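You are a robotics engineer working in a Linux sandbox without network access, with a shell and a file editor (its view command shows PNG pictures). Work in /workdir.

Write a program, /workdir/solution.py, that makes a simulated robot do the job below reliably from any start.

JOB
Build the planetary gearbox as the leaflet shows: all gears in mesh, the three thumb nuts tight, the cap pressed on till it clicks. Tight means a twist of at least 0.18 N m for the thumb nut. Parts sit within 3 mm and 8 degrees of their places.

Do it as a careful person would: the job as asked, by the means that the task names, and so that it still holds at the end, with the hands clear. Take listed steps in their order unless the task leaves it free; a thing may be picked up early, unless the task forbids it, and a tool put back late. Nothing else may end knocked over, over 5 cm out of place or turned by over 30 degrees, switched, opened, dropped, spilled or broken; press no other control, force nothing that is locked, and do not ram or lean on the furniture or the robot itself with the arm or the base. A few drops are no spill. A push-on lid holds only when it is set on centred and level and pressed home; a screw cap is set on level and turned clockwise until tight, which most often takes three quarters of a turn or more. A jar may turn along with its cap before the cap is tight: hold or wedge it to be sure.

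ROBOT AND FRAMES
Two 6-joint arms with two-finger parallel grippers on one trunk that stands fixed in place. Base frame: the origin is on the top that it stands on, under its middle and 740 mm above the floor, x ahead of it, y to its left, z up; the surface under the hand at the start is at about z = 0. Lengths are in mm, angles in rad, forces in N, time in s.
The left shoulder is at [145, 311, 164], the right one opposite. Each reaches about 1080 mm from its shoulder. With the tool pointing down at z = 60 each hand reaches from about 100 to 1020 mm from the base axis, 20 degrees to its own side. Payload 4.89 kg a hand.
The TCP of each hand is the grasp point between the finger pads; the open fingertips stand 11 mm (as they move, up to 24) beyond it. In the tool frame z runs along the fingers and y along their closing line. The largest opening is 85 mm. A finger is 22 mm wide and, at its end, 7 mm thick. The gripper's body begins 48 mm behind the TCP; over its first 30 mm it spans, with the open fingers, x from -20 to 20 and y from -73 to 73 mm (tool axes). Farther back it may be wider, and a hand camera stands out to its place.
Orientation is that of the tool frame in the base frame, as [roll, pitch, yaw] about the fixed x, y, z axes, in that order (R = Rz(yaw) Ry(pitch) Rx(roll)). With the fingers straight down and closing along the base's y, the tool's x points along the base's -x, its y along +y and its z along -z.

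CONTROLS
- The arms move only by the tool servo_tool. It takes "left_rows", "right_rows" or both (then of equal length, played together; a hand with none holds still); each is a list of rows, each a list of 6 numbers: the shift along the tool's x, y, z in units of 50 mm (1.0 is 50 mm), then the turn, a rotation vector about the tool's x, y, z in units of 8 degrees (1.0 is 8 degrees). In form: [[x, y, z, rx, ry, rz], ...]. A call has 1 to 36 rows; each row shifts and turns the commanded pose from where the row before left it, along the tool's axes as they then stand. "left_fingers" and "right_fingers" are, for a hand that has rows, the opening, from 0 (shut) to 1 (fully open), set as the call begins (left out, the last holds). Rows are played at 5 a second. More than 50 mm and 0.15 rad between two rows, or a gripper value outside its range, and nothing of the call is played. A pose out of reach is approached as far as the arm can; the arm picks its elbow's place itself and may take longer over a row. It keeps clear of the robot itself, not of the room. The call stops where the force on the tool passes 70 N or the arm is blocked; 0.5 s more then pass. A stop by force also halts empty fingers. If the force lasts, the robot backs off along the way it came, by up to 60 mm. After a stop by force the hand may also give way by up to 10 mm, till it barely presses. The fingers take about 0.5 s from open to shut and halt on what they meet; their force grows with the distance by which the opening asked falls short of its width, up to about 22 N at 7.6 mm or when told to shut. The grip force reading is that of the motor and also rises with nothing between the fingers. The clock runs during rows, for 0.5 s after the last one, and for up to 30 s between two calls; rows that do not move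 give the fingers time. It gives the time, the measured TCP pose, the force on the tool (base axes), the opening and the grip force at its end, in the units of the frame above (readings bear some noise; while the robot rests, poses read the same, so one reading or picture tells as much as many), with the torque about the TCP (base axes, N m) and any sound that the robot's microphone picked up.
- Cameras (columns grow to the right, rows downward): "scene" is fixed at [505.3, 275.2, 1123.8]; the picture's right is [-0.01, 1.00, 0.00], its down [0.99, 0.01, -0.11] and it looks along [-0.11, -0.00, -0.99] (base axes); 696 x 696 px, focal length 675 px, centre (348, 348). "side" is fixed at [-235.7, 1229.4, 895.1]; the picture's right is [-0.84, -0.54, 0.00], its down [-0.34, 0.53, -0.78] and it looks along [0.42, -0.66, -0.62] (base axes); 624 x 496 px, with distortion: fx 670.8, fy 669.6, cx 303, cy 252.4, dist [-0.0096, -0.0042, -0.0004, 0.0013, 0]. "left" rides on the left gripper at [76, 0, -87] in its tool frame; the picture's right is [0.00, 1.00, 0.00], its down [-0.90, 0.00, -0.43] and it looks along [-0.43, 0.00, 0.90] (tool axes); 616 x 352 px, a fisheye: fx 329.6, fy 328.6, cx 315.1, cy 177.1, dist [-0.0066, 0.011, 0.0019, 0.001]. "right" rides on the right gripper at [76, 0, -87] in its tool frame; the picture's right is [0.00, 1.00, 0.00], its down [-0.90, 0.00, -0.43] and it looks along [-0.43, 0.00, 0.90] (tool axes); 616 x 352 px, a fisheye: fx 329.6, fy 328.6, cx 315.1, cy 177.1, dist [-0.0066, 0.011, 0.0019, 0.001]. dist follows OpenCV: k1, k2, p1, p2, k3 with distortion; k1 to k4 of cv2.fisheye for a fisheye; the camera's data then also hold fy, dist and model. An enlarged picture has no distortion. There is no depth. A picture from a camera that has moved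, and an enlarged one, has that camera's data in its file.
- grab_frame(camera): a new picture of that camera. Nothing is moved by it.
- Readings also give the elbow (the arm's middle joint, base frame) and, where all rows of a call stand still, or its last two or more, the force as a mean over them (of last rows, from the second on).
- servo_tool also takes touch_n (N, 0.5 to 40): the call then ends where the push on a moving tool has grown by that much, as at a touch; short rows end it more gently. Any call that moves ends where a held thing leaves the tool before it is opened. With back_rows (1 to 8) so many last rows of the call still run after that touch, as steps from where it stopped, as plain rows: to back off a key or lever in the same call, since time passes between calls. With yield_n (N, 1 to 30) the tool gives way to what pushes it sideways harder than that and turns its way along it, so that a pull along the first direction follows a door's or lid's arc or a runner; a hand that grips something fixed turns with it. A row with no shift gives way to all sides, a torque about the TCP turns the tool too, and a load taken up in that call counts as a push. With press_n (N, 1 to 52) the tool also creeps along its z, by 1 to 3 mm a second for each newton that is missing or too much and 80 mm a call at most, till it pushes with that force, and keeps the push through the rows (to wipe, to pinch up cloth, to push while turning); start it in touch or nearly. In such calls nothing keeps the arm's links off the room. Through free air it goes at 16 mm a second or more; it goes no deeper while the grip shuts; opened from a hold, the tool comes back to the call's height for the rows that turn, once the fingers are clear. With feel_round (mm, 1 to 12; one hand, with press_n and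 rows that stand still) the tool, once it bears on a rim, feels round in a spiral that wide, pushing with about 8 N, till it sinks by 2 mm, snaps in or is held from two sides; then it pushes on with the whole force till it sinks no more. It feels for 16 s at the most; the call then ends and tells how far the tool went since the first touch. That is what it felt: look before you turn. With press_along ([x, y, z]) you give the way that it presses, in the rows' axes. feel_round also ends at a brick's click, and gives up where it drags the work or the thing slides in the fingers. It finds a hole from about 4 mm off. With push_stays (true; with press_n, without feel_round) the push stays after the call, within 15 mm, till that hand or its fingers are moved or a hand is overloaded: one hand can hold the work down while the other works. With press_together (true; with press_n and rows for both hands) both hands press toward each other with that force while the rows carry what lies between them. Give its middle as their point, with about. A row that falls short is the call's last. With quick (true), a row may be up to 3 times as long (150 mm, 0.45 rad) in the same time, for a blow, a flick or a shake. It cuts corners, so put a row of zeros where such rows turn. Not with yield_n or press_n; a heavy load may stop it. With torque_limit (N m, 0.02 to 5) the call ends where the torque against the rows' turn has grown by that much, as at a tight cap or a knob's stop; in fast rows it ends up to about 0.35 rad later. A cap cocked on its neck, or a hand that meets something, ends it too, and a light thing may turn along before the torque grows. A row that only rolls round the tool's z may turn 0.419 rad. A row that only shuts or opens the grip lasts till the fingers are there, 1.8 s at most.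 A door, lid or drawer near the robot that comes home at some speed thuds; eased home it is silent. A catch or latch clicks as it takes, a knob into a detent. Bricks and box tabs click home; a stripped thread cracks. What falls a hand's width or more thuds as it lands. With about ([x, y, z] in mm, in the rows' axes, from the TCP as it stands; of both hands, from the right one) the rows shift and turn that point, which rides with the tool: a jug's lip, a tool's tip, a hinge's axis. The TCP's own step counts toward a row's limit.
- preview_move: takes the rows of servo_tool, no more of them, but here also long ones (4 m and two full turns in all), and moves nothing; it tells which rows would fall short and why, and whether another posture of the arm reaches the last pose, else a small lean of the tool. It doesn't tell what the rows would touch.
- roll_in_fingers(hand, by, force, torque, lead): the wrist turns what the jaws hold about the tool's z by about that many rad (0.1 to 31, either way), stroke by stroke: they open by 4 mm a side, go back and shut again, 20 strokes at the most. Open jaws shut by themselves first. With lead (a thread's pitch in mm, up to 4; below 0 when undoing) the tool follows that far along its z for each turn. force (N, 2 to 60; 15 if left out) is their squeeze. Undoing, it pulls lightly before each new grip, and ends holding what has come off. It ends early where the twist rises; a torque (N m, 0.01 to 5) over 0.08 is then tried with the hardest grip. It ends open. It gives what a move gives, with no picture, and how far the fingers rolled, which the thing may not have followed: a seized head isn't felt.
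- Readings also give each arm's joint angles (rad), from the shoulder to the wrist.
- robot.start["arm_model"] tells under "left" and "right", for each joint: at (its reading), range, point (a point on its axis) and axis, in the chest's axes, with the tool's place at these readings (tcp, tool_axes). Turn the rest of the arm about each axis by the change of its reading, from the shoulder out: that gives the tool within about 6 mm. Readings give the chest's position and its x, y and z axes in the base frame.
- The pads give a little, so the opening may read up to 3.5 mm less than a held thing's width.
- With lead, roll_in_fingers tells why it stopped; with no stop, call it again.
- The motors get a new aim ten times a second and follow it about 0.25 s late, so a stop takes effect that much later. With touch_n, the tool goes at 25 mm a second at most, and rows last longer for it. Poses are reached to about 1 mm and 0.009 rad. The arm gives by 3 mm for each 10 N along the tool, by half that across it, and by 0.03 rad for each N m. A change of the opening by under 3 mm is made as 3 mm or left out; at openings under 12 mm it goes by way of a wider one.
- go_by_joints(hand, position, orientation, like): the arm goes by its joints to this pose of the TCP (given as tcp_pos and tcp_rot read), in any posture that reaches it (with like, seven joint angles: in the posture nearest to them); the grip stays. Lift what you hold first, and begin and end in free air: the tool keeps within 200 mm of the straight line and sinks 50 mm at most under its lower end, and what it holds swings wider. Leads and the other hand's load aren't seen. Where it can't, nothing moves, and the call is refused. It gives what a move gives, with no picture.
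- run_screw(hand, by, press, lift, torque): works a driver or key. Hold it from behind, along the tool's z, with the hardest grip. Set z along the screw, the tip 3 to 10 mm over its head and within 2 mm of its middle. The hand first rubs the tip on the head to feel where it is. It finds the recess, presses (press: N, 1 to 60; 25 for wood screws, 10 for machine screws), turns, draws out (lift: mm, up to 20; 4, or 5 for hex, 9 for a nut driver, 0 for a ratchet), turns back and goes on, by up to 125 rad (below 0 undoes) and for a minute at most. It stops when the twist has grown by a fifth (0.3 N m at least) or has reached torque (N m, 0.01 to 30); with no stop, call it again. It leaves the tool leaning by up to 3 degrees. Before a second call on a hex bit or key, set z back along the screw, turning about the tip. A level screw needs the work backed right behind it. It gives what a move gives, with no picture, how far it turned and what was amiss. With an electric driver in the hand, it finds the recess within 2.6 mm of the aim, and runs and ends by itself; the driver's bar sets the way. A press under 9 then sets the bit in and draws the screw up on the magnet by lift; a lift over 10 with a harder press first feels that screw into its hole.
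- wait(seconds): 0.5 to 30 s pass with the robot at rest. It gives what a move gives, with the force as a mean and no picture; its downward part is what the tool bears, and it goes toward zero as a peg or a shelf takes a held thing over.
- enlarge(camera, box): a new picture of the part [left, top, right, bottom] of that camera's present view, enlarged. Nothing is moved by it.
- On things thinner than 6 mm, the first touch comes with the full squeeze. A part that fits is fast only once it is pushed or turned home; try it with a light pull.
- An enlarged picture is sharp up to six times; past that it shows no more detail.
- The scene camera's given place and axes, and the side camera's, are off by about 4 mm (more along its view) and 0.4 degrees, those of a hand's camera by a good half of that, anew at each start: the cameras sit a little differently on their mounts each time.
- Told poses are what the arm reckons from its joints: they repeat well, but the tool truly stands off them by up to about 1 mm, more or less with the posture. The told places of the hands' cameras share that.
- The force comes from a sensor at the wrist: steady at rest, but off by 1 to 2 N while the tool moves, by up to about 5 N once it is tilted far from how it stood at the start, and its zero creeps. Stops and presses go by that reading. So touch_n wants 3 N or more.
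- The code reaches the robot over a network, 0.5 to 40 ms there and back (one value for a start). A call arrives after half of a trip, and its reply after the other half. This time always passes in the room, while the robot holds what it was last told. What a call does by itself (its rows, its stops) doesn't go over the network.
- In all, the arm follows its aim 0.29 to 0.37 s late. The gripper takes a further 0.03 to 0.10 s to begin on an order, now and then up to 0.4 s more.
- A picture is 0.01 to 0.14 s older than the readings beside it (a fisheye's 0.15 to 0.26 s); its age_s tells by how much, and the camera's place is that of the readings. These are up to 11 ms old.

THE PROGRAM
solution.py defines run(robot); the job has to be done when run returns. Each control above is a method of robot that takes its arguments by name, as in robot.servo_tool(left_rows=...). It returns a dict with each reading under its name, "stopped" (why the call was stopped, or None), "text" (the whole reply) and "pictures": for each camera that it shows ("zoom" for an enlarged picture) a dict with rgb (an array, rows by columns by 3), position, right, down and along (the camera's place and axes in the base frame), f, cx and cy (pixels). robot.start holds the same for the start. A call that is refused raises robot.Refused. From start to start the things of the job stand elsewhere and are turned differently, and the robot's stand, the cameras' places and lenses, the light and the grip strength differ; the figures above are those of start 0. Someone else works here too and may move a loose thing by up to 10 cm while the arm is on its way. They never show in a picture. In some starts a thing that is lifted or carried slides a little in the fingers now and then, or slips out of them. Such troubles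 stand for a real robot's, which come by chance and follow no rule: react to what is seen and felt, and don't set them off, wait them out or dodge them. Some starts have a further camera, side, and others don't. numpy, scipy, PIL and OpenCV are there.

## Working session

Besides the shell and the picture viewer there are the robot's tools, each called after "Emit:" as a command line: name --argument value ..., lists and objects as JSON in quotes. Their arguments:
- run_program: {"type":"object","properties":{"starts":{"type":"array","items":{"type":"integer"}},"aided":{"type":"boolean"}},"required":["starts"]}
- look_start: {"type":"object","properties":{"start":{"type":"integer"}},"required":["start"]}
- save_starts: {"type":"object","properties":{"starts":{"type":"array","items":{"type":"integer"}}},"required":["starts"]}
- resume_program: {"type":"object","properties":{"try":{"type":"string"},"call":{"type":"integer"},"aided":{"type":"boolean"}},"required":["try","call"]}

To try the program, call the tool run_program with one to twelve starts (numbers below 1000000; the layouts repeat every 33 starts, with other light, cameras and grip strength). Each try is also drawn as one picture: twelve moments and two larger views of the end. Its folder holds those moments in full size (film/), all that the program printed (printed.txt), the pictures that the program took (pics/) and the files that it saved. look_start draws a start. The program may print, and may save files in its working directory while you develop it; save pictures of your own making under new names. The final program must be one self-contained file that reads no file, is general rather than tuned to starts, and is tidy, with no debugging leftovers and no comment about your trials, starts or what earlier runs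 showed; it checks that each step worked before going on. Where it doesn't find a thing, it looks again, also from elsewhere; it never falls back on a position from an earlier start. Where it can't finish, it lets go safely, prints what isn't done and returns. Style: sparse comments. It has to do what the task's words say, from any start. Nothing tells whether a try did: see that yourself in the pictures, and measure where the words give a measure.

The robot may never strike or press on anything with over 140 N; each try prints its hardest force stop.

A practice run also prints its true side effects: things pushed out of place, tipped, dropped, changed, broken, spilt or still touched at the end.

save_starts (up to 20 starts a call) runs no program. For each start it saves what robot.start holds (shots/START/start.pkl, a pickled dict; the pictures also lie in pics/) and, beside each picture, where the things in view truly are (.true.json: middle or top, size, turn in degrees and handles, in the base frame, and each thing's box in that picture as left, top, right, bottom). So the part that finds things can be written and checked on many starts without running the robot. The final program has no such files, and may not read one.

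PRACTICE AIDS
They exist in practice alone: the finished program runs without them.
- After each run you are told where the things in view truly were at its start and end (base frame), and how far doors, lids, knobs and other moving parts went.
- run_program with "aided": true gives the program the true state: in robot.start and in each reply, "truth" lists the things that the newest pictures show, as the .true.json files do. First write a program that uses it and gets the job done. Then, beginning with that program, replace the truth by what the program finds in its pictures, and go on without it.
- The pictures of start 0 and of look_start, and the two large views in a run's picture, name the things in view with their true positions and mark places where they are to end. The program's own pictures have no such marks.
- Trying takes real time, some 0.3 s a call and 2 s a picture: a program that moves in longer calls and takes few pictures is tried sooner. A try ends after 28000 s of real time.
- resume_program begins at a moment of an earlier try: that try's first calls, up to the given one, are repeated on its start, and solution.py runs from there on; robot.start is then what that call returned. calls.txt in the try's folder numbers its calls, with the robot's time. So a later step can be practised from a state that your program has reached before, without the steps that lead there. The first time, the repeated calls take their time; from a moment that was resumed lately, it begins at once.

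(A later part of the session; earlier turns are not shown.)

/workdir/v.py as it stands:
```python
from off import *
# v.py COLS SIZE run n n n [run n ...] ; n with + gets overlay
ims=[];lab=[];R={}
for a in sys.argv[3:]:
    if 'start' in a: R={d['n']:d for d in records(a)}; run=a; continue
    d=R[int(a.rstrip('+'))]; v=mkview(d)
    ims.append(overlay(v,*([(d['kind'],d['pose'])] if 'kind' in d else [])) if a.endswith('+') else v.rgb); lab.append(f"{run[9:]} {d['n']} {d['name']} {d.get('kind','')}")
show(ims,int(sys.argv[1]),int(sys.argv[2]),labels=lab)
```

```bash
cd /workdir && cat src/j_hands.py src/i_gearbox.py
```

```text
# ---------------------------------------------------------------- handling the parts

class Grip(NamedTuple):
    """Fingertips at a height of the part, on a width, for each (x, y, side of the hand camera) in spots."""
    height: float
    width: float
    spots: np.ndarray

    def tools(self, lean=0.0, aside=0.0):
        """The tool's poses in the part's frame."""
        slant = frame((aside, 0, 0), turn([0, lean, 0])) @ frame((11 * np.sin(lean), 0, 0))
        raised = 11 * abs(np.sin(lean)) * (1 - abs(np.sin(lean)))
        return np.array([downward((x, y, self.height + raised), yaw) @ slant @ frame(-UP * tip_length(self.width))
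                         for x, y, yaw in self.spots])

    def across(self, lean, aside):
        """Poses at any slant, for a part that has fallen over."""
        slant = frame(R=turn([0, lean, 0])) @ frame((aside, 0, 3 - tip_length(self.width)))
        return np.array([downward((x, y, self.height + 3), yaw) @ slant for x, y, yaw in self.spots])

    def ways_to_move(self, thing):
        """The poses that come from above to the thing as it lies, each with its cost."""
        slants = [(self.tools, lean, 0) for lean in range(-48, 49, 16)]
        slants += [(self.tools, lean, aside) for lean, aside in [(-16, 4), (0, 4), (0, -4), (16, -4)]]
        if tilt_of(thing.pose) > 30 * DEG:
            slants += itertools.product([self.across], range(-150, 151, 15), (-7.5, -4, 0, 4, 7.5))
        for poses, lean, aside in slants:
            tools = poses(lean * DEG, aside)
            _, closing, pointing, _ = (thing.pose @ tools)[:, 2].T
            clear = box_gap(tools, hand_boxes(self.width + 3), as_balls(thing.shape.cloud)) > 0
            for tool in tools[clear & (pointing < -0.4) & (abs(closing) < 0.45)]:
                yield tool, abs(aside) / 50 + setting_down(thing, tool, self.width)[1]


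def all_round(step=15, first=0.0, x=0.0):
    return np.array([(x, 0, yaw) for yaw in np.radians(np.arange(first, 360, step))])


ON_WALL = np.array([(*polar(48.5, angle)[:2], angle + side * np.pi / 2) for side in (-1, 1)
                    for angle in np.add.outer(POSTS, np.radians([30, 40, 60, 80, 90])).ravel()])

# The first grip is the one for fitting; any may serve to move the part on the bench.
GRIPS = {'bearing': [Grip(2.8, 28, all_round()), Grip(1.2, 28, all_round())],
         'output carrier': [Grip(33, 12, all_round(60, 30)), Grip(6, 12, all_round(60, 30))],
         'middle carrier': [Grip(26.3, 12, all_round(60, 30)), Grip(1.5, 34.4, all_round(60, 30))],
         'ring': [Grip(8.8, 12.95, ON_WALL)],
         'planet': [Grip(11.3, 16, all_round()), Grip(1.5, 34.4, all_round(30))],
         'sun': [Grip(22, 11.6, all_round(30)), Grip(11, 22.6, all_round(30)), Grip(1.5, 34.4, all_round(30))],
         'lid': [Grip(6.8, 38, all_round())],
         'nut': [Grip(8, 24.4, all_round(45, 22.5))],
         'crank': [Grip(3, 22, all_round(180)), Grip(12, 14, all_round(x=36))],
         'cap': [Grip(2.5, 18, all_round())]}
FREE_HEIGHT = 75
RAISE = np.outer([0, 0, 1, 0], [0, 0, 0, 1])


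def setting_down(thing, tool, width):
    """The pose in which a part that the tool holds so is let go of, as upright and low as can be, and its cost."""
    lean = lean_of(tool)
    slant = np.linalg.norm(lean)
    tilt = slant - 45 * DEG if slant > 53 * DEG else 0.0
    T = frame(R=turn(-unit(lean) * tilt))
    T = shifted(T, -UP * apply(T, thing.shape.points)[:, 2].min() * bool(tilt))
    fall = max(0.0, 1 - apply(T @ tool, corners_of(hand_boxes(width + 7)))[:, 2].min())
    return shifted(T, UP * fall), 0.6 * (slant - tilt) ** 2 + tilt + fall / 30


class Hands(Cell):
    """Picks parts up and puts them down."""

    def __init__(self, robot):
        super().__init__(robot)
        self.refused = []

    def effort(self, arm, poses, opening, thing):
        """What it takes to come down to each tool pose; about 1 where it gets too tight."""
        unlike, which = np.unique(np.round(poses, 3).reshape(-1, 4, 4) + 0.0, axis=0, return_inverse=True)
        total = np.maximum(*(self.strain(arm, unlike + z * RAISE, hand_boxes(opening), 5, thing) for z in (0, 90)))
        total += (np.hypot(*(unlike[:, :2, 3] - arm.foot[:2]).T) / 1400) ** 2 + (4 * unlike[:, 2, 1]) ** 2
        for pose in [pose for name, pose in self.refused if name == arm.name]:
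            apart = np.linalg.norm((unlike - pose) * [60, 60, 60, 1], axis=(1, 2))
            total += 0.5 * squeeze(apart, 120) + squeeze(apart, 5)
        return total[which].reshape(np.shape(poses)[:-2])

    def approach(self, arm, pose, by, opening=None):
        """Goes to that far above the pose, and makes sure that the arm can come down to it."""
        above = shifted(pose, UP * by)
        try:
            self.travel(arm, above, [pose], opening)
            if not arm.can_follow(straight(above, shifted(pose, -3 * UP), 15, even)):
                raise NoWay(f'the {arm.name} arm cannot work there')
        except Trouble:
            if not arm.lost_load():
                self.shun(arm, pose)
            raise

    def shun(self, arm, pose):
        """Notes a pose that has led to trouble, so that others are preferred."""
        self.refused = [*self.refused[-15:], (arm.name, pose)]

    def hover(self, point, height, unlike=()):
        """Brings an open hand over the point to look at it, from none of the sides given; gives its arm."""
        yaws = np.arange(12) * 30 * DEG
        poses = np.array([downward((*point[:2], height), yaw) for yaw in yaws])
        cost = np.array([self.effort(arm, poses, 85, None) + np.linalg.norm(poses - arm.goal, axis=(1, 2)) / 2000
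                         + sum(squeeze(abs(wrap(yaws - yaw)), 2.5) for yaw in unlike) for arm in self.arms])
        which, best = np.unravel_index(cost.argmin(), cost.shape)
        self.approach(self.arms[which], poses[best], 0, 85)
        return self.arms[which]

    def rummage(self, name, point):
        """Looks from three sides for a part near the point that may lie on other things."""
        sides = []
        top = max([thing.cloud[:, 2].max() for thing in self.things if thing.name != 'base'
                   and flat_gap(thing.place, point) < thing.size + 60] + [45])
        while len(sides) < 3 and name in self.missing():
            arm = self.hover(point, 300 + top, sides)
            sides.append(yaw_of(arm.goal))
            self.scan(arm)
            if name not in self.missing():
                break
            view = arm.look(np.r_[point[:2], 0.6 * top], 85 + SHAPES[name].size)
            score, pose = recognise_anyhow(name, view, np.r_[point[:2], 0.6 * top], 90, self.things)
            log('rummage', keep('rummage', view, kind=name, pose=pose, point=np.r_[point[:2], 0.6 * top], things=[(t.name, t.pose) for t in self.things]), name, score, pose[:3, 3], tilt_of(pose) / DEG)  # dev
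            if score > least_score(name):
                self.things.append(Thing(name, pose))

    def locate(self, arm, thing, span):
        """Measures the pose of a loose thing; forgets the thing if it is not there."""
        view = arm.look(thing.middle, thing.size + span).past(self.things, thing)
        shape, spin = thing.shape, 4 * bool(thing.shape.fold)
        T, score = match(shape, view, [thing.pose], span)
        if score < 0.6:
            _, again = recognise(thing.name, view, thing.middle, span + 10, may_lie=True)
            T, score = max((T, score), match(shape, view, [again], 4), key=lambda result: result[1])
        middle = view.on_plane(view.project(apply(T, UP * shape.height / 2)), shape.height / 2)
        flat, flat_score = fit(shape, view, upright(middle * [1, 1, 0], yaw_of(T)), (2, 2, 0.4, 0, 0, spin))
        log('locate', keep('locate', view, kind=thing.name, pose=flat), thing.name, score, flat_score, 'moved', flat[:3, 3] - thing.place, 'free z', T[2, 3], 'tilt', tilt_of(T) / DEG, flat[:3, 3], yaw_of(flat) / DEG)  # dev
        if max(score, flat_score) < least_score(thing.name):
            self.lose(thing)
            raise Trouble(f'the {thing.name} is not where it was seen')
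        lies_flat = flat_score > score - 0.04 or (abs(T[2, 3]) < 2.5 and tilt_of(T) < 2 * DEG)
        thing.pose = flat if lies_flat else T

    def grasp(self, arm, thing, grip, tool):
        """Shuts the fingers on the thing, with the tool at this pose in its frame."""
        top = thing.cloud[:, 2].max()
        tips = apply(thing.pose @ tool, UP * tip_length(grip.width))[2]
        self.approach(arm, thing.pose @ tool, max(FREE_HEIGHT, top + 30) - tips, grip.width + 13)
        self.scan(arm)
        if thing not in self.things:
            raise Trouble(f'the {thing.name} has been moved')
        for span, by in ((22, top + 10 - tips), (9, 0)):
            before = thing.pose @ tool
            self.locate(arm, thing, span)
            turns = [upright(yaw=a) for a in np.linspace(0, 2 * np.pi, thing.shape.fold or 72, endpoint=False)]
            thing.pose = min(thing.pose @ turns, key=lambda T: np.linalg.norm((T @ tool - before)[:3, :3]))
            if np.linalg.norm((thing.pose @ tool - before) * [40, 40, 40, 1]) > 15:
                raise Trouble(f'the {thing.name} has been moved')
            target = shifted(thing.pose @ tool, UP * by)
            over = at_height(target, arm.goal[2, 3] - 2)
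            arm.play(straight(arm.goal, over, 5, even) + straight(over, target, 4, even), rest=2, touch_n=6)
            if arm.stopped and arm.pose[2, 3] - target[2, 3] + by > 2.5:
                self.shun(arm, before)
                raise Trouble(f'the fingers met something at the {thing.name}')
        arm.unloaded = arm.force[2]
        arm.play([arm.goal], 0, rest=3)
        if not -3.8 < arm.width - grip.width < 1.5:
            arm.play([arm.goal], max(grip.width, arm.width) + 13, rest=2)
            self.shun(arm, before)
            raise Trouble(f'the fingers missed the {thing.name}')
        hold = inverse(arm.pose) @ thing.pose
        hold[1, 3] = inverse(tool)[1, 3]
        arm.load, arm.hold, arm.gripped = thing, hold, grip.width

    def pick(self, arm, thing, grip, tool):
        self.grasp(arm, thing, grip, tool)
        low, free, high = (shifted(arm.goal, UP * by) for by in (0, 14, FREE_HEIGHT))
        if not arm.play(straight(low, free, 5, even) + straight(free, high, 16), rest=2):
            raise Trouble(f'the {thing.name} could not be lifted: {arm.stopped}')
        if arm.unloaded - arm.force[2] > 4:
            arm.move(low, 4)
            self.let_go(arm, FREE_HEIGHT)
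            raise Trouble(f'the {thing.name} is stuck on something')
        self.check_hold(arm)

    def check_hold(self, arm):
        """Measures how the load sits in the fingers."""
        thing = arm.load
        view = arm.look(thing.middle, thing.size + 7)
        shape, prior, axes = thing.shape, view.tool @ arm.hold, view.tool[:3, :3]
        pivot, spin = apply(inverse(arm.hold), UP * 20), bool(shape.fold)
        T, score = fit(shape, view, prior, (0.8, 0.4, 0.3, 0.3, 0.7, 3 * spin), axes, pivot=pivot)
        guesses = [turned_about(shifted(prior, axes[:, 2] * z), apply(prior, pivot), axes[:, 1] * lean * DEG) @ turned
                   for z in (0, 4) for lean in (-12, -6, 0, 6, 12) for turned in nearby_turns(shape, 0.12)]
        slid, better = fit(shape, view, search(shape, view, guesses, 6, coloured=False)[0][1],
                           (5, 0.5, 5, 1, 8, 6 * spin), axes, prior=prior, pivot=pivot)
        log('hold', keep('hold', view, kind=thing.name, pose=T, prior=prior, width=arm.width), thing.name, score, better, *[np.r_[(apply(X, pivot) - apply(prior, pivot)) @ axes, rotvec(X @ inverse(prior)) @ axes / DEG] for X in (T, slid)])  # dev
        if max(score, better) < 0.3 or arm.width < arm.gripped - 3.8:
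            raise BadHold(f'the {thing.name} does not sit in the fingers as it did')
        thing.pose = slid if better > score + 0.05 else T
        arm.hold = inverse(view.tool) @ thing.pose

    def let_go(self, arm, rise):
        thing = arm.load
        thing.pose, arm.load = arm.pose @ arm.hold, None
        arm.play([arm.goal], arm.gripped + 6.5, rest=3)
        clear = shifted(arm.goal, UP * min(rise, 24))
        arm.play(straight(arm.goal, clear, 6, even) + straight(clear, shifted(arm.goal, UP * rise)), rest=2)

    def free_spots(self, thing, arms):
        """Places on the bench with room for the thing, which these arms reach with ease."""
        spots = np.mgrid[150:600:25, -550:551:25, 0:1].reshape(3, -1).T.astype(float)
        cost = 2 * squeeze(self.clutter.gap(spots + 20 * UP) - thing.size, 160)
        for other in self.things:
            if other is not thing:
                size = BOARD.radius if other.fitted else other.size
                cost += 2 * squeeze(np.hypot(*(spots - other.middle).T[:2]) - size - thing.size, 40)
        for arm in arms:
            poses = [downward(spot + 25 * UP, heading(spot - arm.foot) - arm.side * np.pi / 2) for spot in spots]
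            cost += self.strain(arm, poses, hand_boxes(30), 5, thing)
            cost += squeeze(np.linalg.norm(spots - arm.foot, axis=1) - 240, 120)
        cost += np.linalg.norm(spots - thing.place, axis=1) / 4000
        best = np.argsort(cost)[:24:2]
        return spots[best], cost[best]

    def put_down(self, arm, fitter):
        """Sets the load on a free spot of the bench, where the fitter can take it."""
        thing, grip = arm.load, GRIPS[arm.load.name][0]
        released, _ = setting_down(thing, inverse(arm.hold), arm.gripped)
        spots, cost = self.free_spots(thing, {arm, fitter})
        poses = np.array([[upright(spot, yaw) for yaw in np.arange(12) * 30 * DEG] for spot in spots])
        tools = poses @ released @ inverse(arm.hold)
        cost = cost[:, None] + self.effort(arm, tools, arm.gripped + 7, thing)
        cost += self.effort(fitter, poses[:, :, None] @ grip.tools(), grip.width + 13, thing).min(2)
        target = tools[np.unravel_index(cost.argmin(), cost.shape)]
        log('put down', thing.name, cost.min(), target[:3, 3])  # dev
        self.approach(arm, target, FREE_HEIGHT)
        arm.move(shifted(target, UP * 12), 5, touch_n=6)
        arm.move(shifted(target, -UP * 0.8), 1.5, touch_n=4)
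        self.let_go(arm, FREE_HEIGHT)
        if released[2, 3] > 1:
            self.lose(thing)
            self.scan(self.hover(thing.middle, 330))


# ---------------------------------------------------------------- the gearbox as built so far

HOUSING = ('base', 'bearing', 'ring', 'lid')
SEATED = 2.5


class Gearbox:
    """The fitted parts. Its housing is matched to pictures as one shape."""
    radius, height, marks = 70, 109, []

    def __init__(self, cell):
        self.cell, self.parts, self.lost = cell, cell.named('base')[:1], False

    @property
    def pose(self):
        return self.parts[0].pose

    def move_to(self, pose):
        for part in self.parts:
            part.pose = pose @ part.seat

    def place_of(self, step):
        return apply(self.last(step.host).pose, step.at)

    def misfit(self, part, step):
        """How far the part is from being seated; a planet may have turned aside with its carrier."""
        place = self.place_of(step)
        above = (part.cloud - part.shape.cloud)[:, 2].mean() - place[2]
        aside = flat_gap(part.place, place) / (3 if part.name == 'planet' else 1.2)
        return max(above, aside, tilt_of(part.pose) * SEATED / (8 * DEG))

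    def add(self, part, step):
        place = part.place if step.name == 'planet' else self.place_of(step)
        part.pose = upright((*place[:2], self.place_of(step)[2]), yaw_of(part.pose))
        part.seat = inverse(self.pose) @ part.pose
        self.parts.append(part)

    def last(self, *names):
        return [part for part in self.parts if part.name in names][-1]

    def housing(self):
        return [part for part in self.parts if part.name in HOUSING]

    def edges(self, eye):
        points, tangents = [], []
        for part in self.housing():
            P, along = part.shape.edges(apply(inverse(part.seat), eye))
            for other in self.housing():
                if other is not part:
                    seen = ~other.hides(apply(part.pose, P), apply(self.pose, eye))
                    P, along = P[seen], along[seen]
            points.append(apply(part.seat, P))
            tangents.append(along @ part.seat[:3, :3].T)
        return np.vstack(points), np.vstack(tangents)

    def locate(self, arm):
        """Measures where the gearbox stands, and gives the picture."""
        near, wide = (84, [(10, 6)]), (210, [(120, 60), (35, 60), (10, 6)])
        for radius, stages in (near, wide, near):
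            view = arm.look(apply(self.pose, 70 * UP), radius).past(self.cell.things, *self.housing())
            T = level = at_height(self.pose, 0)
            for span, most in stages:
                _, T = search(self, view, [T @ upright(yaw=a * DEG) for a in range(-most, most + 1, 3)], span)[0]
            T, score = max((fit(self, view, T, (2, 2, 0.4, 0, 0, 1.5), pivot=70 * UP) for T in (level, T)),
                           key=lambda result: result[1])
            log('gearbox', keep('gearbox', view, things=[(t.name, t.pose) for t in self.cell.things], pose=T), score, T[:3, 3], yaw_of(T) / DEG, 'moved', T[:3, 3] - self.pose[:3, 3])  # dev
            self.lost = score < 0.42
            if not self.lost and len(stages) == 1:
                self.move_to(T)
                return view
            if not self.lost:
                self.move_to(square_with_board(T, [view], 0.13))
        raise Trouble('the gearbox is not where it was')

    def follow_carrier(self, view, ratios, step=0.5 * DEG):
        """Finds how far a carrier has turned; ratios tells how fast it and its planets spin on top of that."""
        def seat(part, angle):
            return upright(yaw=angle) @ part.seat @ upright(yaw=ratios[part] * angle)
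        for angles in (step * np.arange(-120, 121), step * np.arange(-8, 8.1, 0.5)):
            edges = {part: view.past(self.cell.things, part).edges(part.shape, part.pose) for part in ratios}
            edges = {part: seen for part, seen in edges.items() if len(seen[0])}
            scores = np.array([sum(len(P) * agreement(view, *view.trace(self.pose @ seat(part, a), P, along), 1)
                                   for part, (P, along) in edges.items()) for a in angles], float)
            peak = (abs(angles - angles[scores.argmax()]) < 6 * step) * (scores - 0.8 * scores.max()).clip(1e-9)
            angle = np.average(angles, weights=peak) if edges else 0.0
            log('  turn', [p.name for p in ratios][0], angle / DEG, scores.max() / (1e-9 + sum(len(e[0]) for e in edges.values())), sum(len(e[0]) for e in edges.values()))  # dev
            for part in ratios:
                part.seat = seat(part, angle)
            self.move_to(self.pose)

    def follow_hexagon(self, view, sun):
        """Finds how the hexagon on the sun's shaft is turned."""
        view, angles = view.past(self.cell.things, sun), np.arange(-30, 30, 2) * DEG
        centred, _ = fit(sun.shape, view, sun.pose, (0.4, 0.4, 0.4, 0, 0, 0), reaches=(0.8, 0.5, 0.3))
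        poses = [centred @ upright(yaw=angle) for angle in angles]
        scores = np.array([agreement(view, *view.trace(T, *view.edges(sun.shape, T)), 1) for T in poses])
        weights = (scores - np.median(scores)).clip(0) ** 2
        log('  hexagon', np.angle(weights @ np.exp(6j * angles)) / 6 / DEG, np.ptp(scores))  # dev
        sun.seat = sun.seat @ upright(yaw=np.angle(weights @ np.exp(6j * angles)) / 6)
        self.move_to(self.pose)

    def measure(self, arm, host):
        """Looks at the gearbox and gives the true pose of the part that takes the next one."""
        view = self.locate(arm)
        if host.name in HOUSING:
            return host.pose
        riders = self.parts[self.parts.index(host):]
        if host.name != 'sun':
            self.follow_carrier(view, {host: 0, **{part: -3 for part in riders if part.name == 'planet'}})
        elif riders[-1].name != 'crank':
            self.follow_hexagon(view, host)
        T, score = fit(host.shape, view.past(self.cell.things, host), host.pose, (0.4, 0.4, 0.1, 0, 0, 0.3),
                       reaches=(0.8, 0.5, 0.3))
        log('  host', host.name, score, T[:3, 3] - host.place, wrap(yaw_of(T) - yaw_of(host.pose)) / DEG, 'c', yaw_of(host.seat) / DEG)  # dev
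        return T

    def seats(self, step, host_pose=None):
        """The poses in which the part fits, and for each how far it is from the one that the leaflet shows."""
        host = self.last(step.host)
        turned = yaw_of(host.seat)
        yaw, period = {'planet': (15 * DEG - 2 * turned, 30), 'middle carrier': (4 * turned, 30),
                       'sun': (4 * turned, 30), 'crank': (turned, 60), 'output carrier': (0, 120),
                       'ring': (0, 120), 'lid': (0, 120)}.get(step.name, (0, 15))
        yaws, fold = yaw + np.radians(np.arange(0, 360, period)), SHAPES[step.name].fold
        unlike = abs(wrap(yaws, 2 * np.pi / fold)).clip(0, 0.5) if 0 < fold <= 6 else 0 * yaws
        place = apply(host.pose if host_pose is None else host_pose, step.at)
        return np.array([upright(place, yaw_of(self.pose) + a) for a in yaws]), unlike - unlike.min()
```

```bash
cd /workdir && for s in 112 116 119; do echo "#### $s"; grep -n -E "STEP 1[4-7]|stroke end|  seat|  tight|inspect.*nut|TROUBLE|pushed|nut on" runs/030_start$s/log.txt | awk '/STEP 14/,/STEP 17/' | cut -c1-230; done
```

```text
#### 112
523: 1778 === STEP 14 nut call 456
546: 1848   nut on [-0.28  0.47  5.98]
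564: 1998   stroke end 30.39 [-0.12 -0.13  0.  ] [0.2 0.9 0.3] 25.6
566: 2003   seat nutyaw 3.12 z 99.99 score 0.87 hand 114.71
570: 2013 inspect 199 nut 0.88 [0.04 0.14 1.46] 0.29 level 0.88 [0.3  0.63 0.  ]
576: 2036   pushed [0.51 0.12 1.49] 
607: 2120   tight [0.07 0.04 0.05 0.05 0.05 0.04 0.06 0.02 0.03 0.03 0.04 0.04 0.05 0.05 0.06] nutyaw 23.48 z 99.7 score 0.84 hand -90.81
611: 2138 inspect 202 nut 0.89 [ 0.01 -0.12  0.73] 0.12 level 0.9 [ 0.02 -0.41  0.  ]
612: 2138 TROUBLE the nut is not seated
628: 2204   stroke end 4.92 [-0.14  0.07 -0.07] [0.1 0.8 1.2] 25.3
630: 2209   seat nutyaw 35.57 z 99.36 score 0.88 hand -167.02
634: 2217 inspect 208 nut 0.95 [-0.12 -0.04 -0.06] 0.21 level 0.94 [-0.15 -0.08  0.  ]
640: 2240   pushed [ 0.65 -0.77  0.26] 
667: 2312   tight [0.11 0.03 0.21 0.29 0.09 0.14 0.02 0.29 0.3  0.34 0.34 0.36] nutyaw 6.19 z 99.16 score 0.81 hand -36.1
671: 2331 inspect 211 nut 0.9 [-0.25 -0.03  0.02] 0.3 level 0.9 [-0.19 -0.07  0.  ]
672: 2331 === STEP 15 nut call 560
694: 2393   nut on [-0.64  0.1   5.68]
715: 2648   stroke end 37.32 [-0.11 -0.05 -0.01] [-1.1  0.6  1.3] 25.6
717: 2657   seat nutyaw 36.41 z 99.14 score 0.86 hand 104.91
721: 2666 inspect 220 nut 0.85 [-0.22  0.06  0.3 ] 0.57 level 0.85 [-0.15  0.07  0.  ]
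727: 2698   pushed [1.02 0.5  0.34] 
748: 2766   tight [-0.03  0.08  0.06  0.13  0.14  0.27  0.28  0.24  0.35  0.34] nutyaw 39.2 z 98.71 score 0.91 hand -152.29
752: 2782 inspect 223 nut 0.89 [-0.16 -0.02 -0.19] 0.05 level 0.88 [-0.25  0.02  0.  ]
753: 2782 === STEP 16 nut call 618
772: 2839   nut on [-0.15 -0.12  6.13]
796: 3244   stroke end 37.32 [ 0.03 -0.04  0.02] [-0.9  0.2  1.8] 25.3
798: 3254   seat nutyaw 6.39 z 99.41 score 0.91 hand 115.16
802: 3274 inspect 232 nut 0.9 [ 0.08 -0.26  0.51] 0.29 level 0.9 [ 0.21 -0.13  0.  ]
808: 3322   pushed [0.12 0.26 0.64] 
819: 3373   tight [-0.01  0.24  0.31  0.42  0.44] nutyaw 7.18 z 99.16 score 0.88 hand 166.22
823: 3399 inspect 235 nut 0.91 [-0.07 -0.13  0.25] 0.18 level 0.91 [ 0.01 -0.15  0.  ]
824: 3399 === STEP 17 crank call 671
#### 116
506: 1744 === STEP 14 nut call 440
526: 1796   nut on [ 0.51 -0.15  6.01]
541: 1915   stroke end 22.51 [-0.06 -0.04  0.02] [0.3 0.2 0.4] 25.3
553: 2002   stroke end 37.9 [-0.05  0.01 -0.02] [-0.1  0.2  0.7] 25.3
555: 2008   seat nutyaw 35.91 z 99.07 score 0.92 hand -158.14
559: 2017 inspect 186 nut 0.95 [-0.15  0.53  0.12] 0.23 level 0.95 [-0.06  0.46  0.  ]
565: 2047   pushed [ 0.53 -0.04  0.34] 
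596: 2134   tight [0.08 0.13 0.2  0.05 0.14 0.29 0.16 0.19 0.16 0.07 0.23 0.18 0.05] nutyaw 19.75 z 99.12 score 0.44 hand -10.89
600: 2146 inspect 189 nut 0.89 [-0.01  0.02  0.72] 0.25 level 0.89 [-0.26 -0.06  0.  ]
601: 2146 TROUBLE the nut is not seated
613: 2190   stroke end 3.07 [-0.11  0.03 -0.07] [-0.3 -0.3  0. ] 25.6
615: 2196   seat nutyaw 19.95 z 99.56 score 0.93 hand -156.82
619: 2204 inspect 195 nut 0.96 [-0.23 -0.16 -0.2 ] 0.23 level 0.96 [-0.26 -0.14  0.  ]
625: 2235   pushed [ 0.46 -1.03  0.24] 
636: 2268   tight [0.45 0.09 0.2  0.29 0.33] nutyaw 25.76 z 98.94 score 0.81 hand -105.88
640: 2286 inspect 198 nut 0.91 [-0.35  0.32  0.19] 0.22 level 0.91 [-0.28  0.22  0.  ]
641: 2286 === STEP 15 nut call 538
660: 2339   nut on [-0.18  0.2   6.04]
681: 2582   stroke end 36.75 [ 0.04 -0.12 -0.03] [-1.1  0.1 -0.3] 25.3
683: 2589   seat nutyaw 29.07 z 99.12 score 0.91 hand -157.22
687: 2599 inspect 207 nut 0.92 [-0.01 -0.22 -0.01] 0.17 level 0.92 [ 0.02 -0.23  0.  ]
693: 2628   pushed [-0.3  -0.81  0.35] 
714: 2685   tight [0.11 0.17 0.17 0.06 0.26 0.31 0.38 0.23 0.38] nutyaw 20.89 z 98.95 score 0.89 hand -55.69
718: 2701 inspect 210 nut 0.91 [-0.33 -0.28 -0.14] 0.04 level 0.91 [-0.29 -0.23  0.  ]
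719: 2701 === STEP 16 nut call 594
740: 2768   nut on [-0.65 -1.07  6.24]
764: 3112   stroke end 37.58 [-0.1   0.07  0.  ] [1.7 2.7 0.4] 25.3
766: 3124   seat nutyaw 20.41 z 99.18 score 0.89 hand 95.28
770: 3145 inspect 219 nut 0.86 [0.09 0.16 0.31] 0.22 level 0.86 [0.08 0.25 0.  ]
776: 3198   pushed [0.72 0.01 0.9 ] 
787: 3254   tight [0.1  0.19 0.33 0.42 0.37] nutyaw 14.46 z 99.33 score 0.9 hand 145.99
791: 3281 inspect 222 nut 0.88 [ 0.08 -0.35  0.52] 0.26 level 0.88 [ 0.25 -0.28  0.  ]
792: 3281 === STEP 17 crank call 648
#### 119
482: 1559 === STEP 14 nut call 421
501: 1614   nut on [-0.36  0.46  6.01]
507: 1646   stroke end 4.5 [-0.13 -0.18 -0.02] [-1.6  1.   0.3] 25.1
513: 1690   stroke end 12.32 [ 0.12 -0.07  0.06] [-1.2 -0.3  0.1] 25.1
528: 1837   stroke end 38.12 [-0.09 -0.03  0.  ] [0.4 1.1 0.6] 25.1
530: 1843   seat nutyaw 25.31 z 99.03 score 0.9 hand -164.5
534: 1852 inspect 185 nut 0.95 [ 0.2  -0.01  0.2 ] 0.18 level 0.95 [ 0.33 -0.04  0.  ]
540: 1879   pushed [-0.27 -0.85  0.13] 
555: 1920   tight [0.02 0.11 0.13 0.13 0.39 0.43 0.4 ] nutyaw 42.46 z 99.07 score 0.85 hand -92.88
559: 1935 inspect 188 nut 0.88 [0.01 0.02 0.16] 0.23 level 0.88 [ 0.05 -0.    0.  ]
560: 1935 === STEP 15 nut call 478
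582: 1992   nut on [-1.19 -0.81  6.14]
603: 2172   stroke end 30.95 [ 0.01 -0.08  0.06] [-1.   0.6  0.4] 25.1
605: 2178   seat nutyaw 2.22 z 99.92 score 0.88 hand 110.18
609: 2187 inspect 197 nut 0.87 [0.06 0.17 1.3 ] 0.25 level 0.87 [0.29 0.69 0.  ]
615: 2217   pushed [0.64 0.27 2.  ] 
646: 2331   tight [ 0.03  0.03  0.04 -0.01  0.02  0.02  0.03  0.02  0.03  0.03  0.03  0.03  0.03  0.02  0.02] nutyaw 21.14 z 100.0 score 0.84 hand -95.11
650: 2349 inspect 200 nut 0.87 [ 0.19 -0.18  0.67] 0.28 level 0.87 [ 0.29 -0.46  0.  ]
651: 2349 TROUBLE the nut is not seated
666: 2423   stroke end 3.78 [-0.07 -0.03  0.01] [ 0.7 -0.4 -0.7] 25.1
668: 2430   seat nutyaw 7.0 z 99.36 score 0.89 hand 114.02
672: 2439 inspect 206 nut 0.89 [0.06 0.2  0.11] 0.21 level 0.89 [0.1 0.2 0. ]
678: 2463   pushed [0.44 0.36 0.5 ] 
697: 2524   tight [0.07 0.07 0.08 0.1  0.19 0.15 0.35 0.43 0.39] nutyaw 41.34 z 99.14 score 0.85 hand -154.13
701: 2542 inspect 209 nut 0.92 [ 0.35 -0.03 -0.06] 0.11 level 0.92 [ 0.34 -0.04  0.  ]
702: 2542 === STEP 16 nut call 579
723: 2603   nut on [ 0.37 -0.2   5.76]
747: 2899   stroke end 38.02 [ 0.1  -0.09 -0.05] [-0.9 -0.2 -0.1] 25.1
749: 2906   seat nutyaw 36.87 z 98.66 score 0.93 hand -160.31
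753: 2923 inspect 218 nut 0.96 [ 0.47  0.01 -0.46] 0.07 level 0.96 [0.29 0.08 0.  ]
759: 2967   pushed [ 0.64 -0.81 -0.47] 
770: 3016   tight [0.16 0.25 0.34 0.38 0.38] nutyaw 32.47 z 98.65 score 0.87 hand -109.61
774: 3039 inspect 221 nut 0.9 [ 0.02 -0.52 -0.06] 0.3 level 0.9 [ 0.06 -0.43  0.  ]
775: 3039 === STEP 17 crank call 633
```

```bash
cd /workdir && cat src/g_bench.py; awk '/=== STEP 17/,/=== STEP 18/' runs/030_start38/log.txt | grep -v "  play" | cut -c1-220 | head -40
```

```text
# ---------------------------------------------------------------- finding things on the bench

# colour, least and greatest area, and the things that may look so from afar
PATCHES = [('blue', 5000, 32000, ['ring']), ('yellow', 400, 2400, ['planet']), ('orange', 350, 2200, ['sun']),
           ('green', 900, 4500, ['middle carrier']), ('red', 700, 4500, ['output carrier']),
           ('dull', 5000, 22000, ['base', 'lid']), ('red', 100, 900, ['bearing', 'crank']),
           ('grey', 900, 5000, ['lid', 'holder']), ('grey', 300, 1300, ['nut', 'bearing']),
           ('white', 140, 650, ['cap'])]
# how a fallen part comes to rest: its tilt, and the side toward which it has tipped, in degrees
LYING = {'output carrier': [(55, 90), (105, 90), (180, 0)], 'middle carrier': [(68, 90), (52, 75), (52, 105), (180, 0)],
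         'planet': [(90, 15), (137, 15), (180, 0)], 'sun': [(106, 15), (106, 45)], 'bearing': [(90, 0)],
         'nut': [(55, 22.5), (90, 22.5), (180, 0)], 'crank': [(91, 84), (91, 276), (90, 0), (155, 180)],
         'cap': [(90, 0), (180, 0)]}


def outlines(mask, mode=cv2.RETR_EXTERNAL):
    return [c[:, 0] for c in cv2.findContours(mask.astype('u1'), mode, cv2.CHAIN_APPROX_NONE)[0] if len(c) > 7]


def patches(view):
    """Places on the bench that may show a part, as (point, radius, colour, names)."""
    for colour, least, most, names in PATCHES:
        height = 0.5 * min(SHAPES[names[0]].height, 80)
        for outline in outlines(view.colours[colour]):
            rim = view.on_plane(outline + 0.5 + 0.5 * unit(outline - outline.mean(0)), height)
            (x, y), radius = cv2.minEnclosingCircle(rim[:, :2].astype('f4'))
            point, area = np.array([x, y, height]), cv2.contourArea(rim[:, :2].astype('f4'))
            compact = radius ** 2 < (2.3 if 'carrier' in names[0] else 1.3) * area
            if not (least < area < most and compact and view.shows(rim).all()):
                continue
            around = point + polar(radius + 10, np.arange(36) * 10 * DEG)
            if -110 < x < 800 and unit(view.eye - point)[2] > 0.62 and view.share('wood', around) > 0.45:
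                yield point, radius, colour, names


def least_score(name):
    return 0.55 if name in ('bearing', 'nut', 'cap', 'holder') else 0.45


def resting_poses(shape, point, tilt, side):
    """A part on the bench at the point, tipped toward one of its sides, in every heading."""
    tipped = frame(R=turn(polar(tilt * DEG, (side + 90) * DEG)))
    P = apply(tipped, shape.points)
    tipped = shifted(tipped, -np.r_[P.mean(0)[:2], P[:, 2].min() * bool(tilt)])
    period = 2 * np.pi / (1 if tilt % 180 else shape.fold or np.inf)
    yaws = np.linspace(0, period, int(period * np.sqrt(shape.radius) * 2.2) + 1, endpoint=False)
    return [upright((*point[:2], 0), yaw) @ tipped for yaw in yaws]


def coloured(shape, view, T):
    return min(view.share(colour, apply(T, spots)) for colour, spots in shape.marks) > 0.3


def on_bench(shape, view, T):
    """Slides a pose along the line of sight until the part touches the bench."""
    lowest = min(apply(T, shape.points), key=lambda point: point[2])
    return shifted(T, view.on_plane(view.project(lowest), 0) - lowest)


def recognise(name, view, point, span, may_lie=False):
    """The best pose of a part on the bench near the point, as (score, pose); the score is 0 where none fits."""
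    shape, results = SHAPES[name], []
    for tilt, side in [(0, 0), *LYING.get(name, []) * may_lie]:
        for _, T in search(shape, view, resting_poses(shape, point, tilt, side), span)[:2]:
            _, T = search(shape, view, [T], 4)[0]
            T, score = fit(shape, view, T, (4, 4, 1, 3, 3, 5) if tilt else (4, 4, 0.1, 0, 0, 5 * bool(shape.fold)))
            results.append((score * coloured(shape, view, T), on_bench(shape, view, T) if tilt else T))
    return max(results, key=lambda result: result[0] - 0.07 * (tilt_of(result[1]) > 0.3))


def plausible(part, view, things):
    """Whether a part can lie so: in sight, on the bench or on other things, and not where its twin is."""
    gaps = np.reshape([thing.middle for thing in things if thing.name == part.name], (-1, 3)) - part.middle
    across = np.cross(gaps, unit(part.middle - view.eye))
    if (np.linalg.norm(gaps, axis=1) < 0.7 * part.shape.height).any() or (np.linalg.norm(across, axis=1) < 3).any():
        return False
    edges, lowest = apply(part.pose, view.edges(part.shape, part.pose)[0]), part.cloud[:, 2].min()
    hidden = np.any([thing.hides(edges + 4 * UP, view.eye) for thing in things], 0)
    nearest = min(ball_gap(as_balls(part.cloud)[None], as_balls(thing.cloud))[0] for thing in things)
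    return hidden.mean() < 0.5 and lowest > -8 and min(lowest - BOARD.height, nearest) < 9


def recognise_anyhow(name, view, point, span, things):
    """The best pose of a part near the point that may lie on other things in any way, as (score, pose)."""
    shape, twins = SHAPES[name], [thing.middle for thing in things if thing.name == name]
    middle, poses, best = UP * shape.height / 2, [], (0.0, frame(point))
    for tilt in np.arange(0, 0.9 if shape.radius > 60 else np.pi, 0.195):
        for side, spin in itertools.product(2 * np.pi * even(int(31 * np.sin(tilt)) + 1),
                                            np.arange(0, 2 * np.pi / (shape.fold or 99), 0.2)):
            poses.append(frame(point, turn(polar(tilt, side))) @ upright(-middle, spin))
    matches = search(shape, view, poses, span, pixels_per_mm=17 / shape.size, taken=twins)
    for _, T in matches[:150]:
        ray, centre = unit(point - view.eye), apply(T, middle)
        T = turned_about(T, centre, np.cross(ray, unit(centre - view.eye)))
        for reaches in (shape.size * np.array([0.15, 0.12, 0.1, 0.08]), (1.6, 1, 0.6, 0.4, 0.3)):
            T, score = fit(shape, view, T, (8, 8, 30, 12, 12, 12), view.axes.T, reaches, pivot=middle)
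        score = score * coloured(shape, view, T) - 0.02 * tilt_of(T)
        if score > best[0] and plausible(Thing(name, T), view, things):
            best = score, T
    return best


def square_with_board(pose, views, margin=0.0):
    """The base looks the same after a third of a turn, but the square board under it does not."""
    poses = [pose @ upright(yaw=k * 120 * DEG) for k in range(3)]
    scores = [sum(agreement(view, *view.trace(T, BOARD.points, BOARD.tangents), 1.5) for view in views) for T in poses]
    return poses[np.argmax(np.add(scores, [margin, 0, 0]))]


class Thing:
    def __init__(self, name, pose):
        self.name, self.shape, self.size, self.pose = name, SHAPES[name], SHAPES[name].size, pose
        self.seat, self.pushed, self.fast = np.eye(4) if name == 'base' else None, False, False

    @property
    def fitted(self):
        return self.seat is not None

    @property
    def place(self):
        return self.pose[:3, 3]

    @property
    def middle(self):
        return apply(self.pose, UP * self.shape.height / 2)

    @property
    def cloud(self):
        return apply(self.pose, self.shape.cloud)

    @property
    def bulk(self):
        return np.vstack([self.cloud, apply(self.pose, BOARD.cloud)]) if self.name == 'base' else self.cloud

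    def hides(self, P, eye):
        return self.shape.hides(apply(inverse(self.pose), P), apply(inverse(self.pose), eye))

    def explains(self, view, point, colour):
        if colour not in ('dull', 'grey', 'white', *dict(self.shape.marks)):
            return False
        hull = cv2.convexHull(view.project(self.cloud).astype('f4'))
        return cv2.pointPolygonTest(hull, view.project(point).tolist(), True) > -4 * view.scale(point)


class FixedCamera:
    def __init__(self, robot, name):
        self.robot, self.name, self.whole = robot, name, View(robot.start['pictures'][name])
        self.wood, self.offset = self.whole.wood_hue(), np.zeros(3)

    def align(self, things):
        """Corrects the camera's place by a thing that a hand camera has found."""
        for thing in things:
            score, pose = recognise(thing.name, self.look(thing.middle, thing.size + 55), thing.middle, 45)
            if score > least_score(thing.name):
                self.offset = thing.place - pose[:3, 3]
                return

    def look(self, point, radius):
        middle, scale = self.whole.project(point - self.offset), self.whole.scale(point)
        view = View(enlarged(self.robot, self.name, middle, radius * scale, self.whole.f / scale))
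        view.wood, view.eye = self.wood, view.eye + self.offset
        return view

    def look_round(self):
        return self.look(np.array([300.0, 0, 0]), 950)


class Clutter:
    """The room that stands and racks may fill: whatever no picture has seen through."""
    CELL = 14.0
    CORNER = np.array([-80.0, -1120.0, 0.0])

    def __init__(self, feet):
        self.filled, self.field = np.zeros((68, 161, 30), bool), None
        self.filled[15:, :, :21] = True
        for foot in feet:
            self.clear(foot, 100)

    def remove(self, free):
        cells = np.argwhere(self.filled)
        self.filled[tuple(cells[free(self.CORNER + self.CELL * cells)].T)] = False
        self.field = None

    def carve(self, view):
        other = cv2.morphologyEx((~view.colours['wood']).astype('u1'), cv2.MORPH_OPEN, np.ones((2, 2)))
        other = cv2.dilate(other, cv2.getStructuringElement(cv2.MORPH_ELLIPSE, (int(view.f / 38) | 1,) * 2))
        cv2.fillPoly(other, [rim for rim in outlines(other == 0) if cv2.contourArea(rim) < 0.012 * other.size], 1)
        margin = cv2.distanceTransform(1 - other, cv2.DIST_L2, 3) / view.f
        self.remove(lambda P: view.covers(P) & (view.mask_at(margin, P) * ((P - view.eye) @ view.axes[2]) > 5))

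    def clear(self, place, radius):
        self.remove(lambda P: np.hypot(*(P - place).T[:2]) < radius)

    def gap(self, P):
        if self.field is None:
            solid = self.filled.copy()
            solid[..., 0] = ndimage.binary_opening(solid[..., 0], np.ones((2, 2)))
            solid &= ndimage.binary_dilation(solid[..., 0], iterations=2)[..., None]
            for level in range(1, solid.shape[2]):
                solid[..., level] &= ndimage.maximum_filter(solid[..., level - 1], 3)
            self.field = self.CELL * np.where(solid, 1 - ndimage.distance_transform_edt(solid),
                                              ndimage.distance_transform_edt(~solid))
        cells = np.moveaxis((P - self.CORNER) / self.CELL, -1, 0)
        return ndimage.map_coordinates(self.field, cells, order=1, mode='nearest')
 2895 === STEP 17 crank call 605
 2895 fetch crank right [286.78 -59.59  -0.03] cost 12.11 unavoidable 0.09 tilt 0.0
 2896 bring out crank right 0.08 tilt 0.0 0.0 [36.    0.   11.84]
 2897 travel right [252.5  -70.58  98.84] yaw -132.22 extra 0.0 10
 2912 locate 220 crank 0.83 0.83 moved [ 3.96 -4.71  0.04] free z 0.07 tilt 0.07 [290.74 -64.3    0.02] -162.57
 2919 locate 221 crank 0.83 0.82 moved [-0.21 -0.    0.16] free z 0.14 tilt 0.2 [290.53 -64.3    0.18] -162.66
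 2935 hold 222 crank 0.63 0.45 [-0.96 -0.09  0.5  -0.14 -0.98  1.41] [-2.47 -0.47  1.89  1.1  -2.18  6.5 ]
 2936 put down crank 0.44 [ 268.68 -218.46   35.53]
 2936 travel right [ 268.68 -218.46  110.53] yaw -118.4 extra 0.0 5
 2962 fetch crank right [ 298.76 -201.18    2.87] cost 0.1 unavoidable 0.09 tilt 0.33
 2962 travel right [ 298.91 -201.14   98.75] yaw -149.8 extra 0.0 6
 2976 locate 224 crank 0.78 -0.0 moved [  5.04 -18.46  -2.77] free z 11.57 tilt 91.4 [ 303.8  -219.64    0.1 ] 171.39
 2976 TROUBLE the crank has been moved
 2986 fetch crank right [ 308.54 -203.58   11.57] cost 3959.41 unavoidable 0.09 tilt 91.4
 2986 bring out crank right 2.56 tilt 91.4 90.0 [36.82  3.05 19.  ]
 2986 travel right [ 271.93 -217.28   98.79] yaw 80.9 extra 0.0 26
 3001 locate 226 crank 0.83 0.19 moved [ -2.5  -13.53 -11.72] free z 10.01 tilt 93.6 [ 306.04 -217.11   -0.15] 169.35
 3010 locate 227 crank 0.77 0.15 moved [ -2.63 -11.89  -9.83] free z 9.03 tilt 94.32 [ 306.23 -215.98    0.18] 170.06
 3045 TROUBLE the crank is stuck on something
 3050 fetch crank right [ 309.16 -205.22    9.09] cost 4695.46 unavoidable 0.09 tilt 94.21
 3050 bring out crank right 1.32 tilt 94.21 90.0 [36.    3.16 19.  ]
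 3050 travel right [ 269.9  -218.88   98.77] yaw 79.71 extra 0.0 4
 3060 locate 229 crank 0.8 0.18 moved [ -2.77 -11.23  -9.11] free z 9.99 tilt 91.45 [ 306.39 -216.45   -0.03] 168.76
 3068 locate 230 crank 0.75 0.2 moved [ -3.19 -12.8  -10.56] free z 10.08 tilt 92.18 [ 306.45 -216.     -0.57] 170.94
 3082 hold 231 crank 0.73 0.72 [ 0.74  0.5   0.29 -0.16  1.03  0.98] [ 0.55  0.51  0.58 -0.89  0.97  0.53]
 3083 put down crank 0.43 [ 267.8  -217.09   36.02]
 3083 travel right [ 267.8  -217.09  111.02] yaw 121.31 extra 0.0 13
 3110 travel right [ 306.63 -209.85  330.  ] yaw 120.0 extra 0.0 9
 3122 examine 233 right [ 266.88 -217.64    4.  ] [('bearing', 0.18), ('crank', 0.57)] [ 294.72 -194.55    0.01] -142.94
 3123 fetch crank right [ 294.72 -194.55    0.01] cost 0.1 unavoidable 0.09 tilt 0.0
 3123 travel right [ 294.72 -194.55   98.75] yaw -142.94 extra 0.0 19
 3141 locate 235 crank 0.88 0.87 moved [ 1.35 -0.49  0.25] free z 0.08 tilt 0.25 [ 296.08 -195.03    0.25] -147.12
 3149 locate 236 crank 0.86 0.86 moved [-0.16 -0.38 -0.08] free z 0.12 tilt 0.11 [ 295.92 -195.41    0.17] -147.12
 3165 hold 237 crank 0.78 0.78 [-0.25  0.07 -0.03 -0.03 -0.11 -0.22] [-0.25  0.07 -0.03 -0.04 -0.11 -0.22]
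 3165 travel right [266.1   49.45 199.64] yaw -80.96 extra 0.0 13
 3184 hold 238 crank 0.78 0.78 [ 0.11 -0.03 -0.1   0.04  0.03 -0.  ] [ 0.12 -0.03 -0.11  0.06  0.03 -0.01]
 3188 gearbox 239 0.87 [265.95  49.2    0.6 ] -91.5 moved [-0.03 -0.02 -0.14]
 3189   hexagon 0.68 0.23
 3189   host sun 0.78 [-0.06  0.26  0.02] -0.13 c 71.29
 3209   lower 0 left [-0.77  0.1   0.38]
```

```bash
cd /workdir && awk '/=== STEP 17/,/=== STEP 18/' runs/030_start38/log.txt | cut -c1-200 | sed -n '4,48p'
```

```text
 2897 travel right [252.5  -70.58  98.84] yaw -132.22 extra 0.0 10
 2903   play right 12 {'right_fingers': 0.3176470588235294} [251.9 -70.6  98.6] err [-0.6  -0.02 -0.24] F [1. 1. 2.] w 26.8  
 2912 locate 220 crank 0.83 0.83 moved [ 3.96 -4.71  0.04] free z 0.07 tilt 0.07 [290.74 -64.3    0.02] -162.57
 2916   play right 12 {'touch_n': 6} [256.3 -75.   65.4] err [-0.09  0.08 -0.46] F [0.9 0.7 2. ] w 26.8  
 2919 locate 221 crank 0.83 0.82 moved [-0.21 -0.    0.16] free z 0.14 tilt 0.2 [290.53 -64.3    0.18] -162.66
 2924   play right 10 {'touch_n': 6} [255.9 -74.6  35.1] err [-0.27  0.43 -0.92] F [0.7 1.1 2.3] w 26.8  
 2927   play right 4 {'right_fingers': 0.0} [255.9 -74.6  35.2] err [-0.22  0.36 -0.66] F [1.  1.  2.6] w 13.6  
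 2932   play right 9 {} [255.7 -75.2 110.1] err [-0.39 -0.29 -0.67] F [1.3 0.6 1.2] w 13.6  
 2935 hold 222 crank 0.63 0.45 [-0.96 -0.09  0.5  -0.14 -0.98  1.41] [-2.47 -0.47  1.89  1.1  -2.18  6.5 ]
 2936 put down crank 0.44 [ 268.68 -218.46   35.53]
 2936 travel right [ 268.68 -218.46  110.53] yaw -118.4 extra 0.0 5
 2942   play right 7 {} [ 268.  -218.   110.3] err [-0.68  0.46 -0.23] F [1.3 1.5 1.8] w 13.6  
 2945   play right 13 {'touch_n': 6} [ 268.3 -218.6   85.8] err [-0.38 -0.14 38.27] F [1.2 0.5 2.1] w 0.0 stopped in row 6 (right hand): the held thing left the tool; the commanded pose is now the mea
 2956   play right 35 {'touch_n': 4} [ 267.7 -219.7   38.6] err [-0.98 -1.24  3.87] F [1.  0.7 2.5] w 0.0 stopped in row 34 (right hand): the force on the tool changed by as much as was asked; the com
 2958   play right 4 {'right_fingers': 0.2411764705882353} [ 267.7 -219.7   38.6] err [-0.83 -1.07 -0.02] F [0.9 1.1 1.9] w 20.9  
 2962   play right 9 {} [ 267.6 -219.6  113.5] err [-0.83 -0.84 -0.12] F [1.1 0.6 1.5] w 20.9  
 2962 fetch crank right [ 298.76 -201.18    2.87] cost 0.1 unavoidable 0.09 tilt 0.33
 2962 travel right [ 298.91 -201.14   98.75] yaw -149.8 extra 0.0 6
 2965   play right 8 {'right_fingers': 0.4117647058823529} [ 298.4 -201.8   99.1] err [-0.51 -0.66  0.35] F [0.7 0.7 1.6] w 34.8  
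 2976 locate 224 crank 0.78 -0.0 moved [  5.04 -18.46  -2.77] free z 11.57 tilt 91.4 [ 303.8  -219.64    0.1 ] 171.39
 2976 TROUBLE the crank has been moved
 2986   play right 13 {} [ 298.5 -201.9  189.6] err [-0.34 -0.68  0.81] F [0.7 0.8 1.2] w 34.8  
 2986 fetch crank right [ 308.54 -203.58   11.57] cost 3959.41 unavoidable 0.09 tilt 91.4
 2986 bring out crank right 2.56 tilt 91.4 90.0 [36.82  3.05 19.  ]
 2986 travel right [ 271.93 -217.28   98.79] yaw 80.9 extra 0.0 26
 2995   play right 28 {'right_fingers': 0.3176470588235294} [ 272.3 -217.5   98.7] err [ 0.37 -0.22 -0.09] F [0.1 0.7 2.4] w 26.8  
 3001 locate 226 crank 0.83 0.19 moved [ -2.5  -13.53 -11.72] free z 10.01 tilt 93.6 [ 306.04 -217.11   -0.15] 169.35
 3006   play right 15 {'touch_n': 6} [ 274.7 -219.    59.9] err [-0.29 -0.35 -0.15] F [0.7 0.7 2.9] w 26.8  
 3010 locate 227 crank 0.77 0.15 moved [ -2.63 -11.89  -9.83] free z 9.03 tilt 94.32 [ 306.23 -215.98    0.18] 170.06
 3014   play right 11 {'touch_n': 6} [ 274.8 -219.    28. ] err [0.09 0.3  0.77] F [ 0.3 -0.1  6.2] w 26.8  
 3017   play right 4 {'right_fingers': 0.0} [ 274.1 -218.9   27.6] err [-0.61  0.4   0.37] F [1.4 0.7 4.1] w 14.1  
 3025   play right 9 {} [ 274.4 -219.3  101.7] err [-0.31 -0.   -0.53] F [0.6 1.1 1.2] w 14.1  
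 3035   play right 19 {} [ 275.2 -219.5   27.7] err [ 0.49 -0.2   0.47] F [0.6 0.8 2.6] w 14.1  
 3040   play right 4 {'right_fingers': 0.2411764705882353} [ 275.2 -219.5   27.9] err [ 0.43 -0.18  0.61] F [0.6 1.  3.4] w 20.5  
 3045   play right 9 {} [ 274.9 -219.4  102.8] err [ 0.08 -0.05  0.43] F [0.5 0.9 1.8] w 20.9  
 3045 TROUBLE the crank is stuck on something
 3050   play right 13 {} [ 274.8 -219.7  191.4] err [-0.03 -0.35 -1.02] F [0.3 0.9 1.8] w 20.9  
 3050 fetch crank right [ 309.16 -205.22    9.09] cost 4695.46 unavoidable 0.09 tilt 94.21
 3050 bring out crank right 1.32 tilt 94.21 90.0 [36.    3.16 19.  ]
 3050 travel right [ 269.9  -218.88   98.77] yaw 79.71 extra 0.0 4
 3053   play right 6 {'right_fingers': 0.3176470588235294} [ 270.1 -218.4   98.8] err [0.2  0.48 0.03] F [0.8 1.3 1.5] w 26.8  
 3060 locate 229 crank 0.8 0.18 moved [ -2.77 -11.23  -9.11] free z 9.99 tilt 91.45 [ 306.39 -216.45   -0.03] 168.76
 3066   play right 13 {'touch_n': 6} [ 271.3 -216.1   56.9] err [-0.09  0.39  0.01] F [0.9 0.4 2.3] w 26.8  
 3068 locate 230 crank 0.75 0.2 moved [ -3.19 -12.8  -10.56] free z 10.08 tilt 92.18 [ 306.45 -216.     -0.57] 170.94
 3072   play right 10 {'touch_n': 6} [ 270.8 -216.5   29.6] err [0.4  0.59 0.18] F [0.8 0.7 2. ] w 26.8  
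```

```bash
cd /workdir && python3 v.py 4 320 030_start38 221 222 223 224
```

```text
(no output)
```

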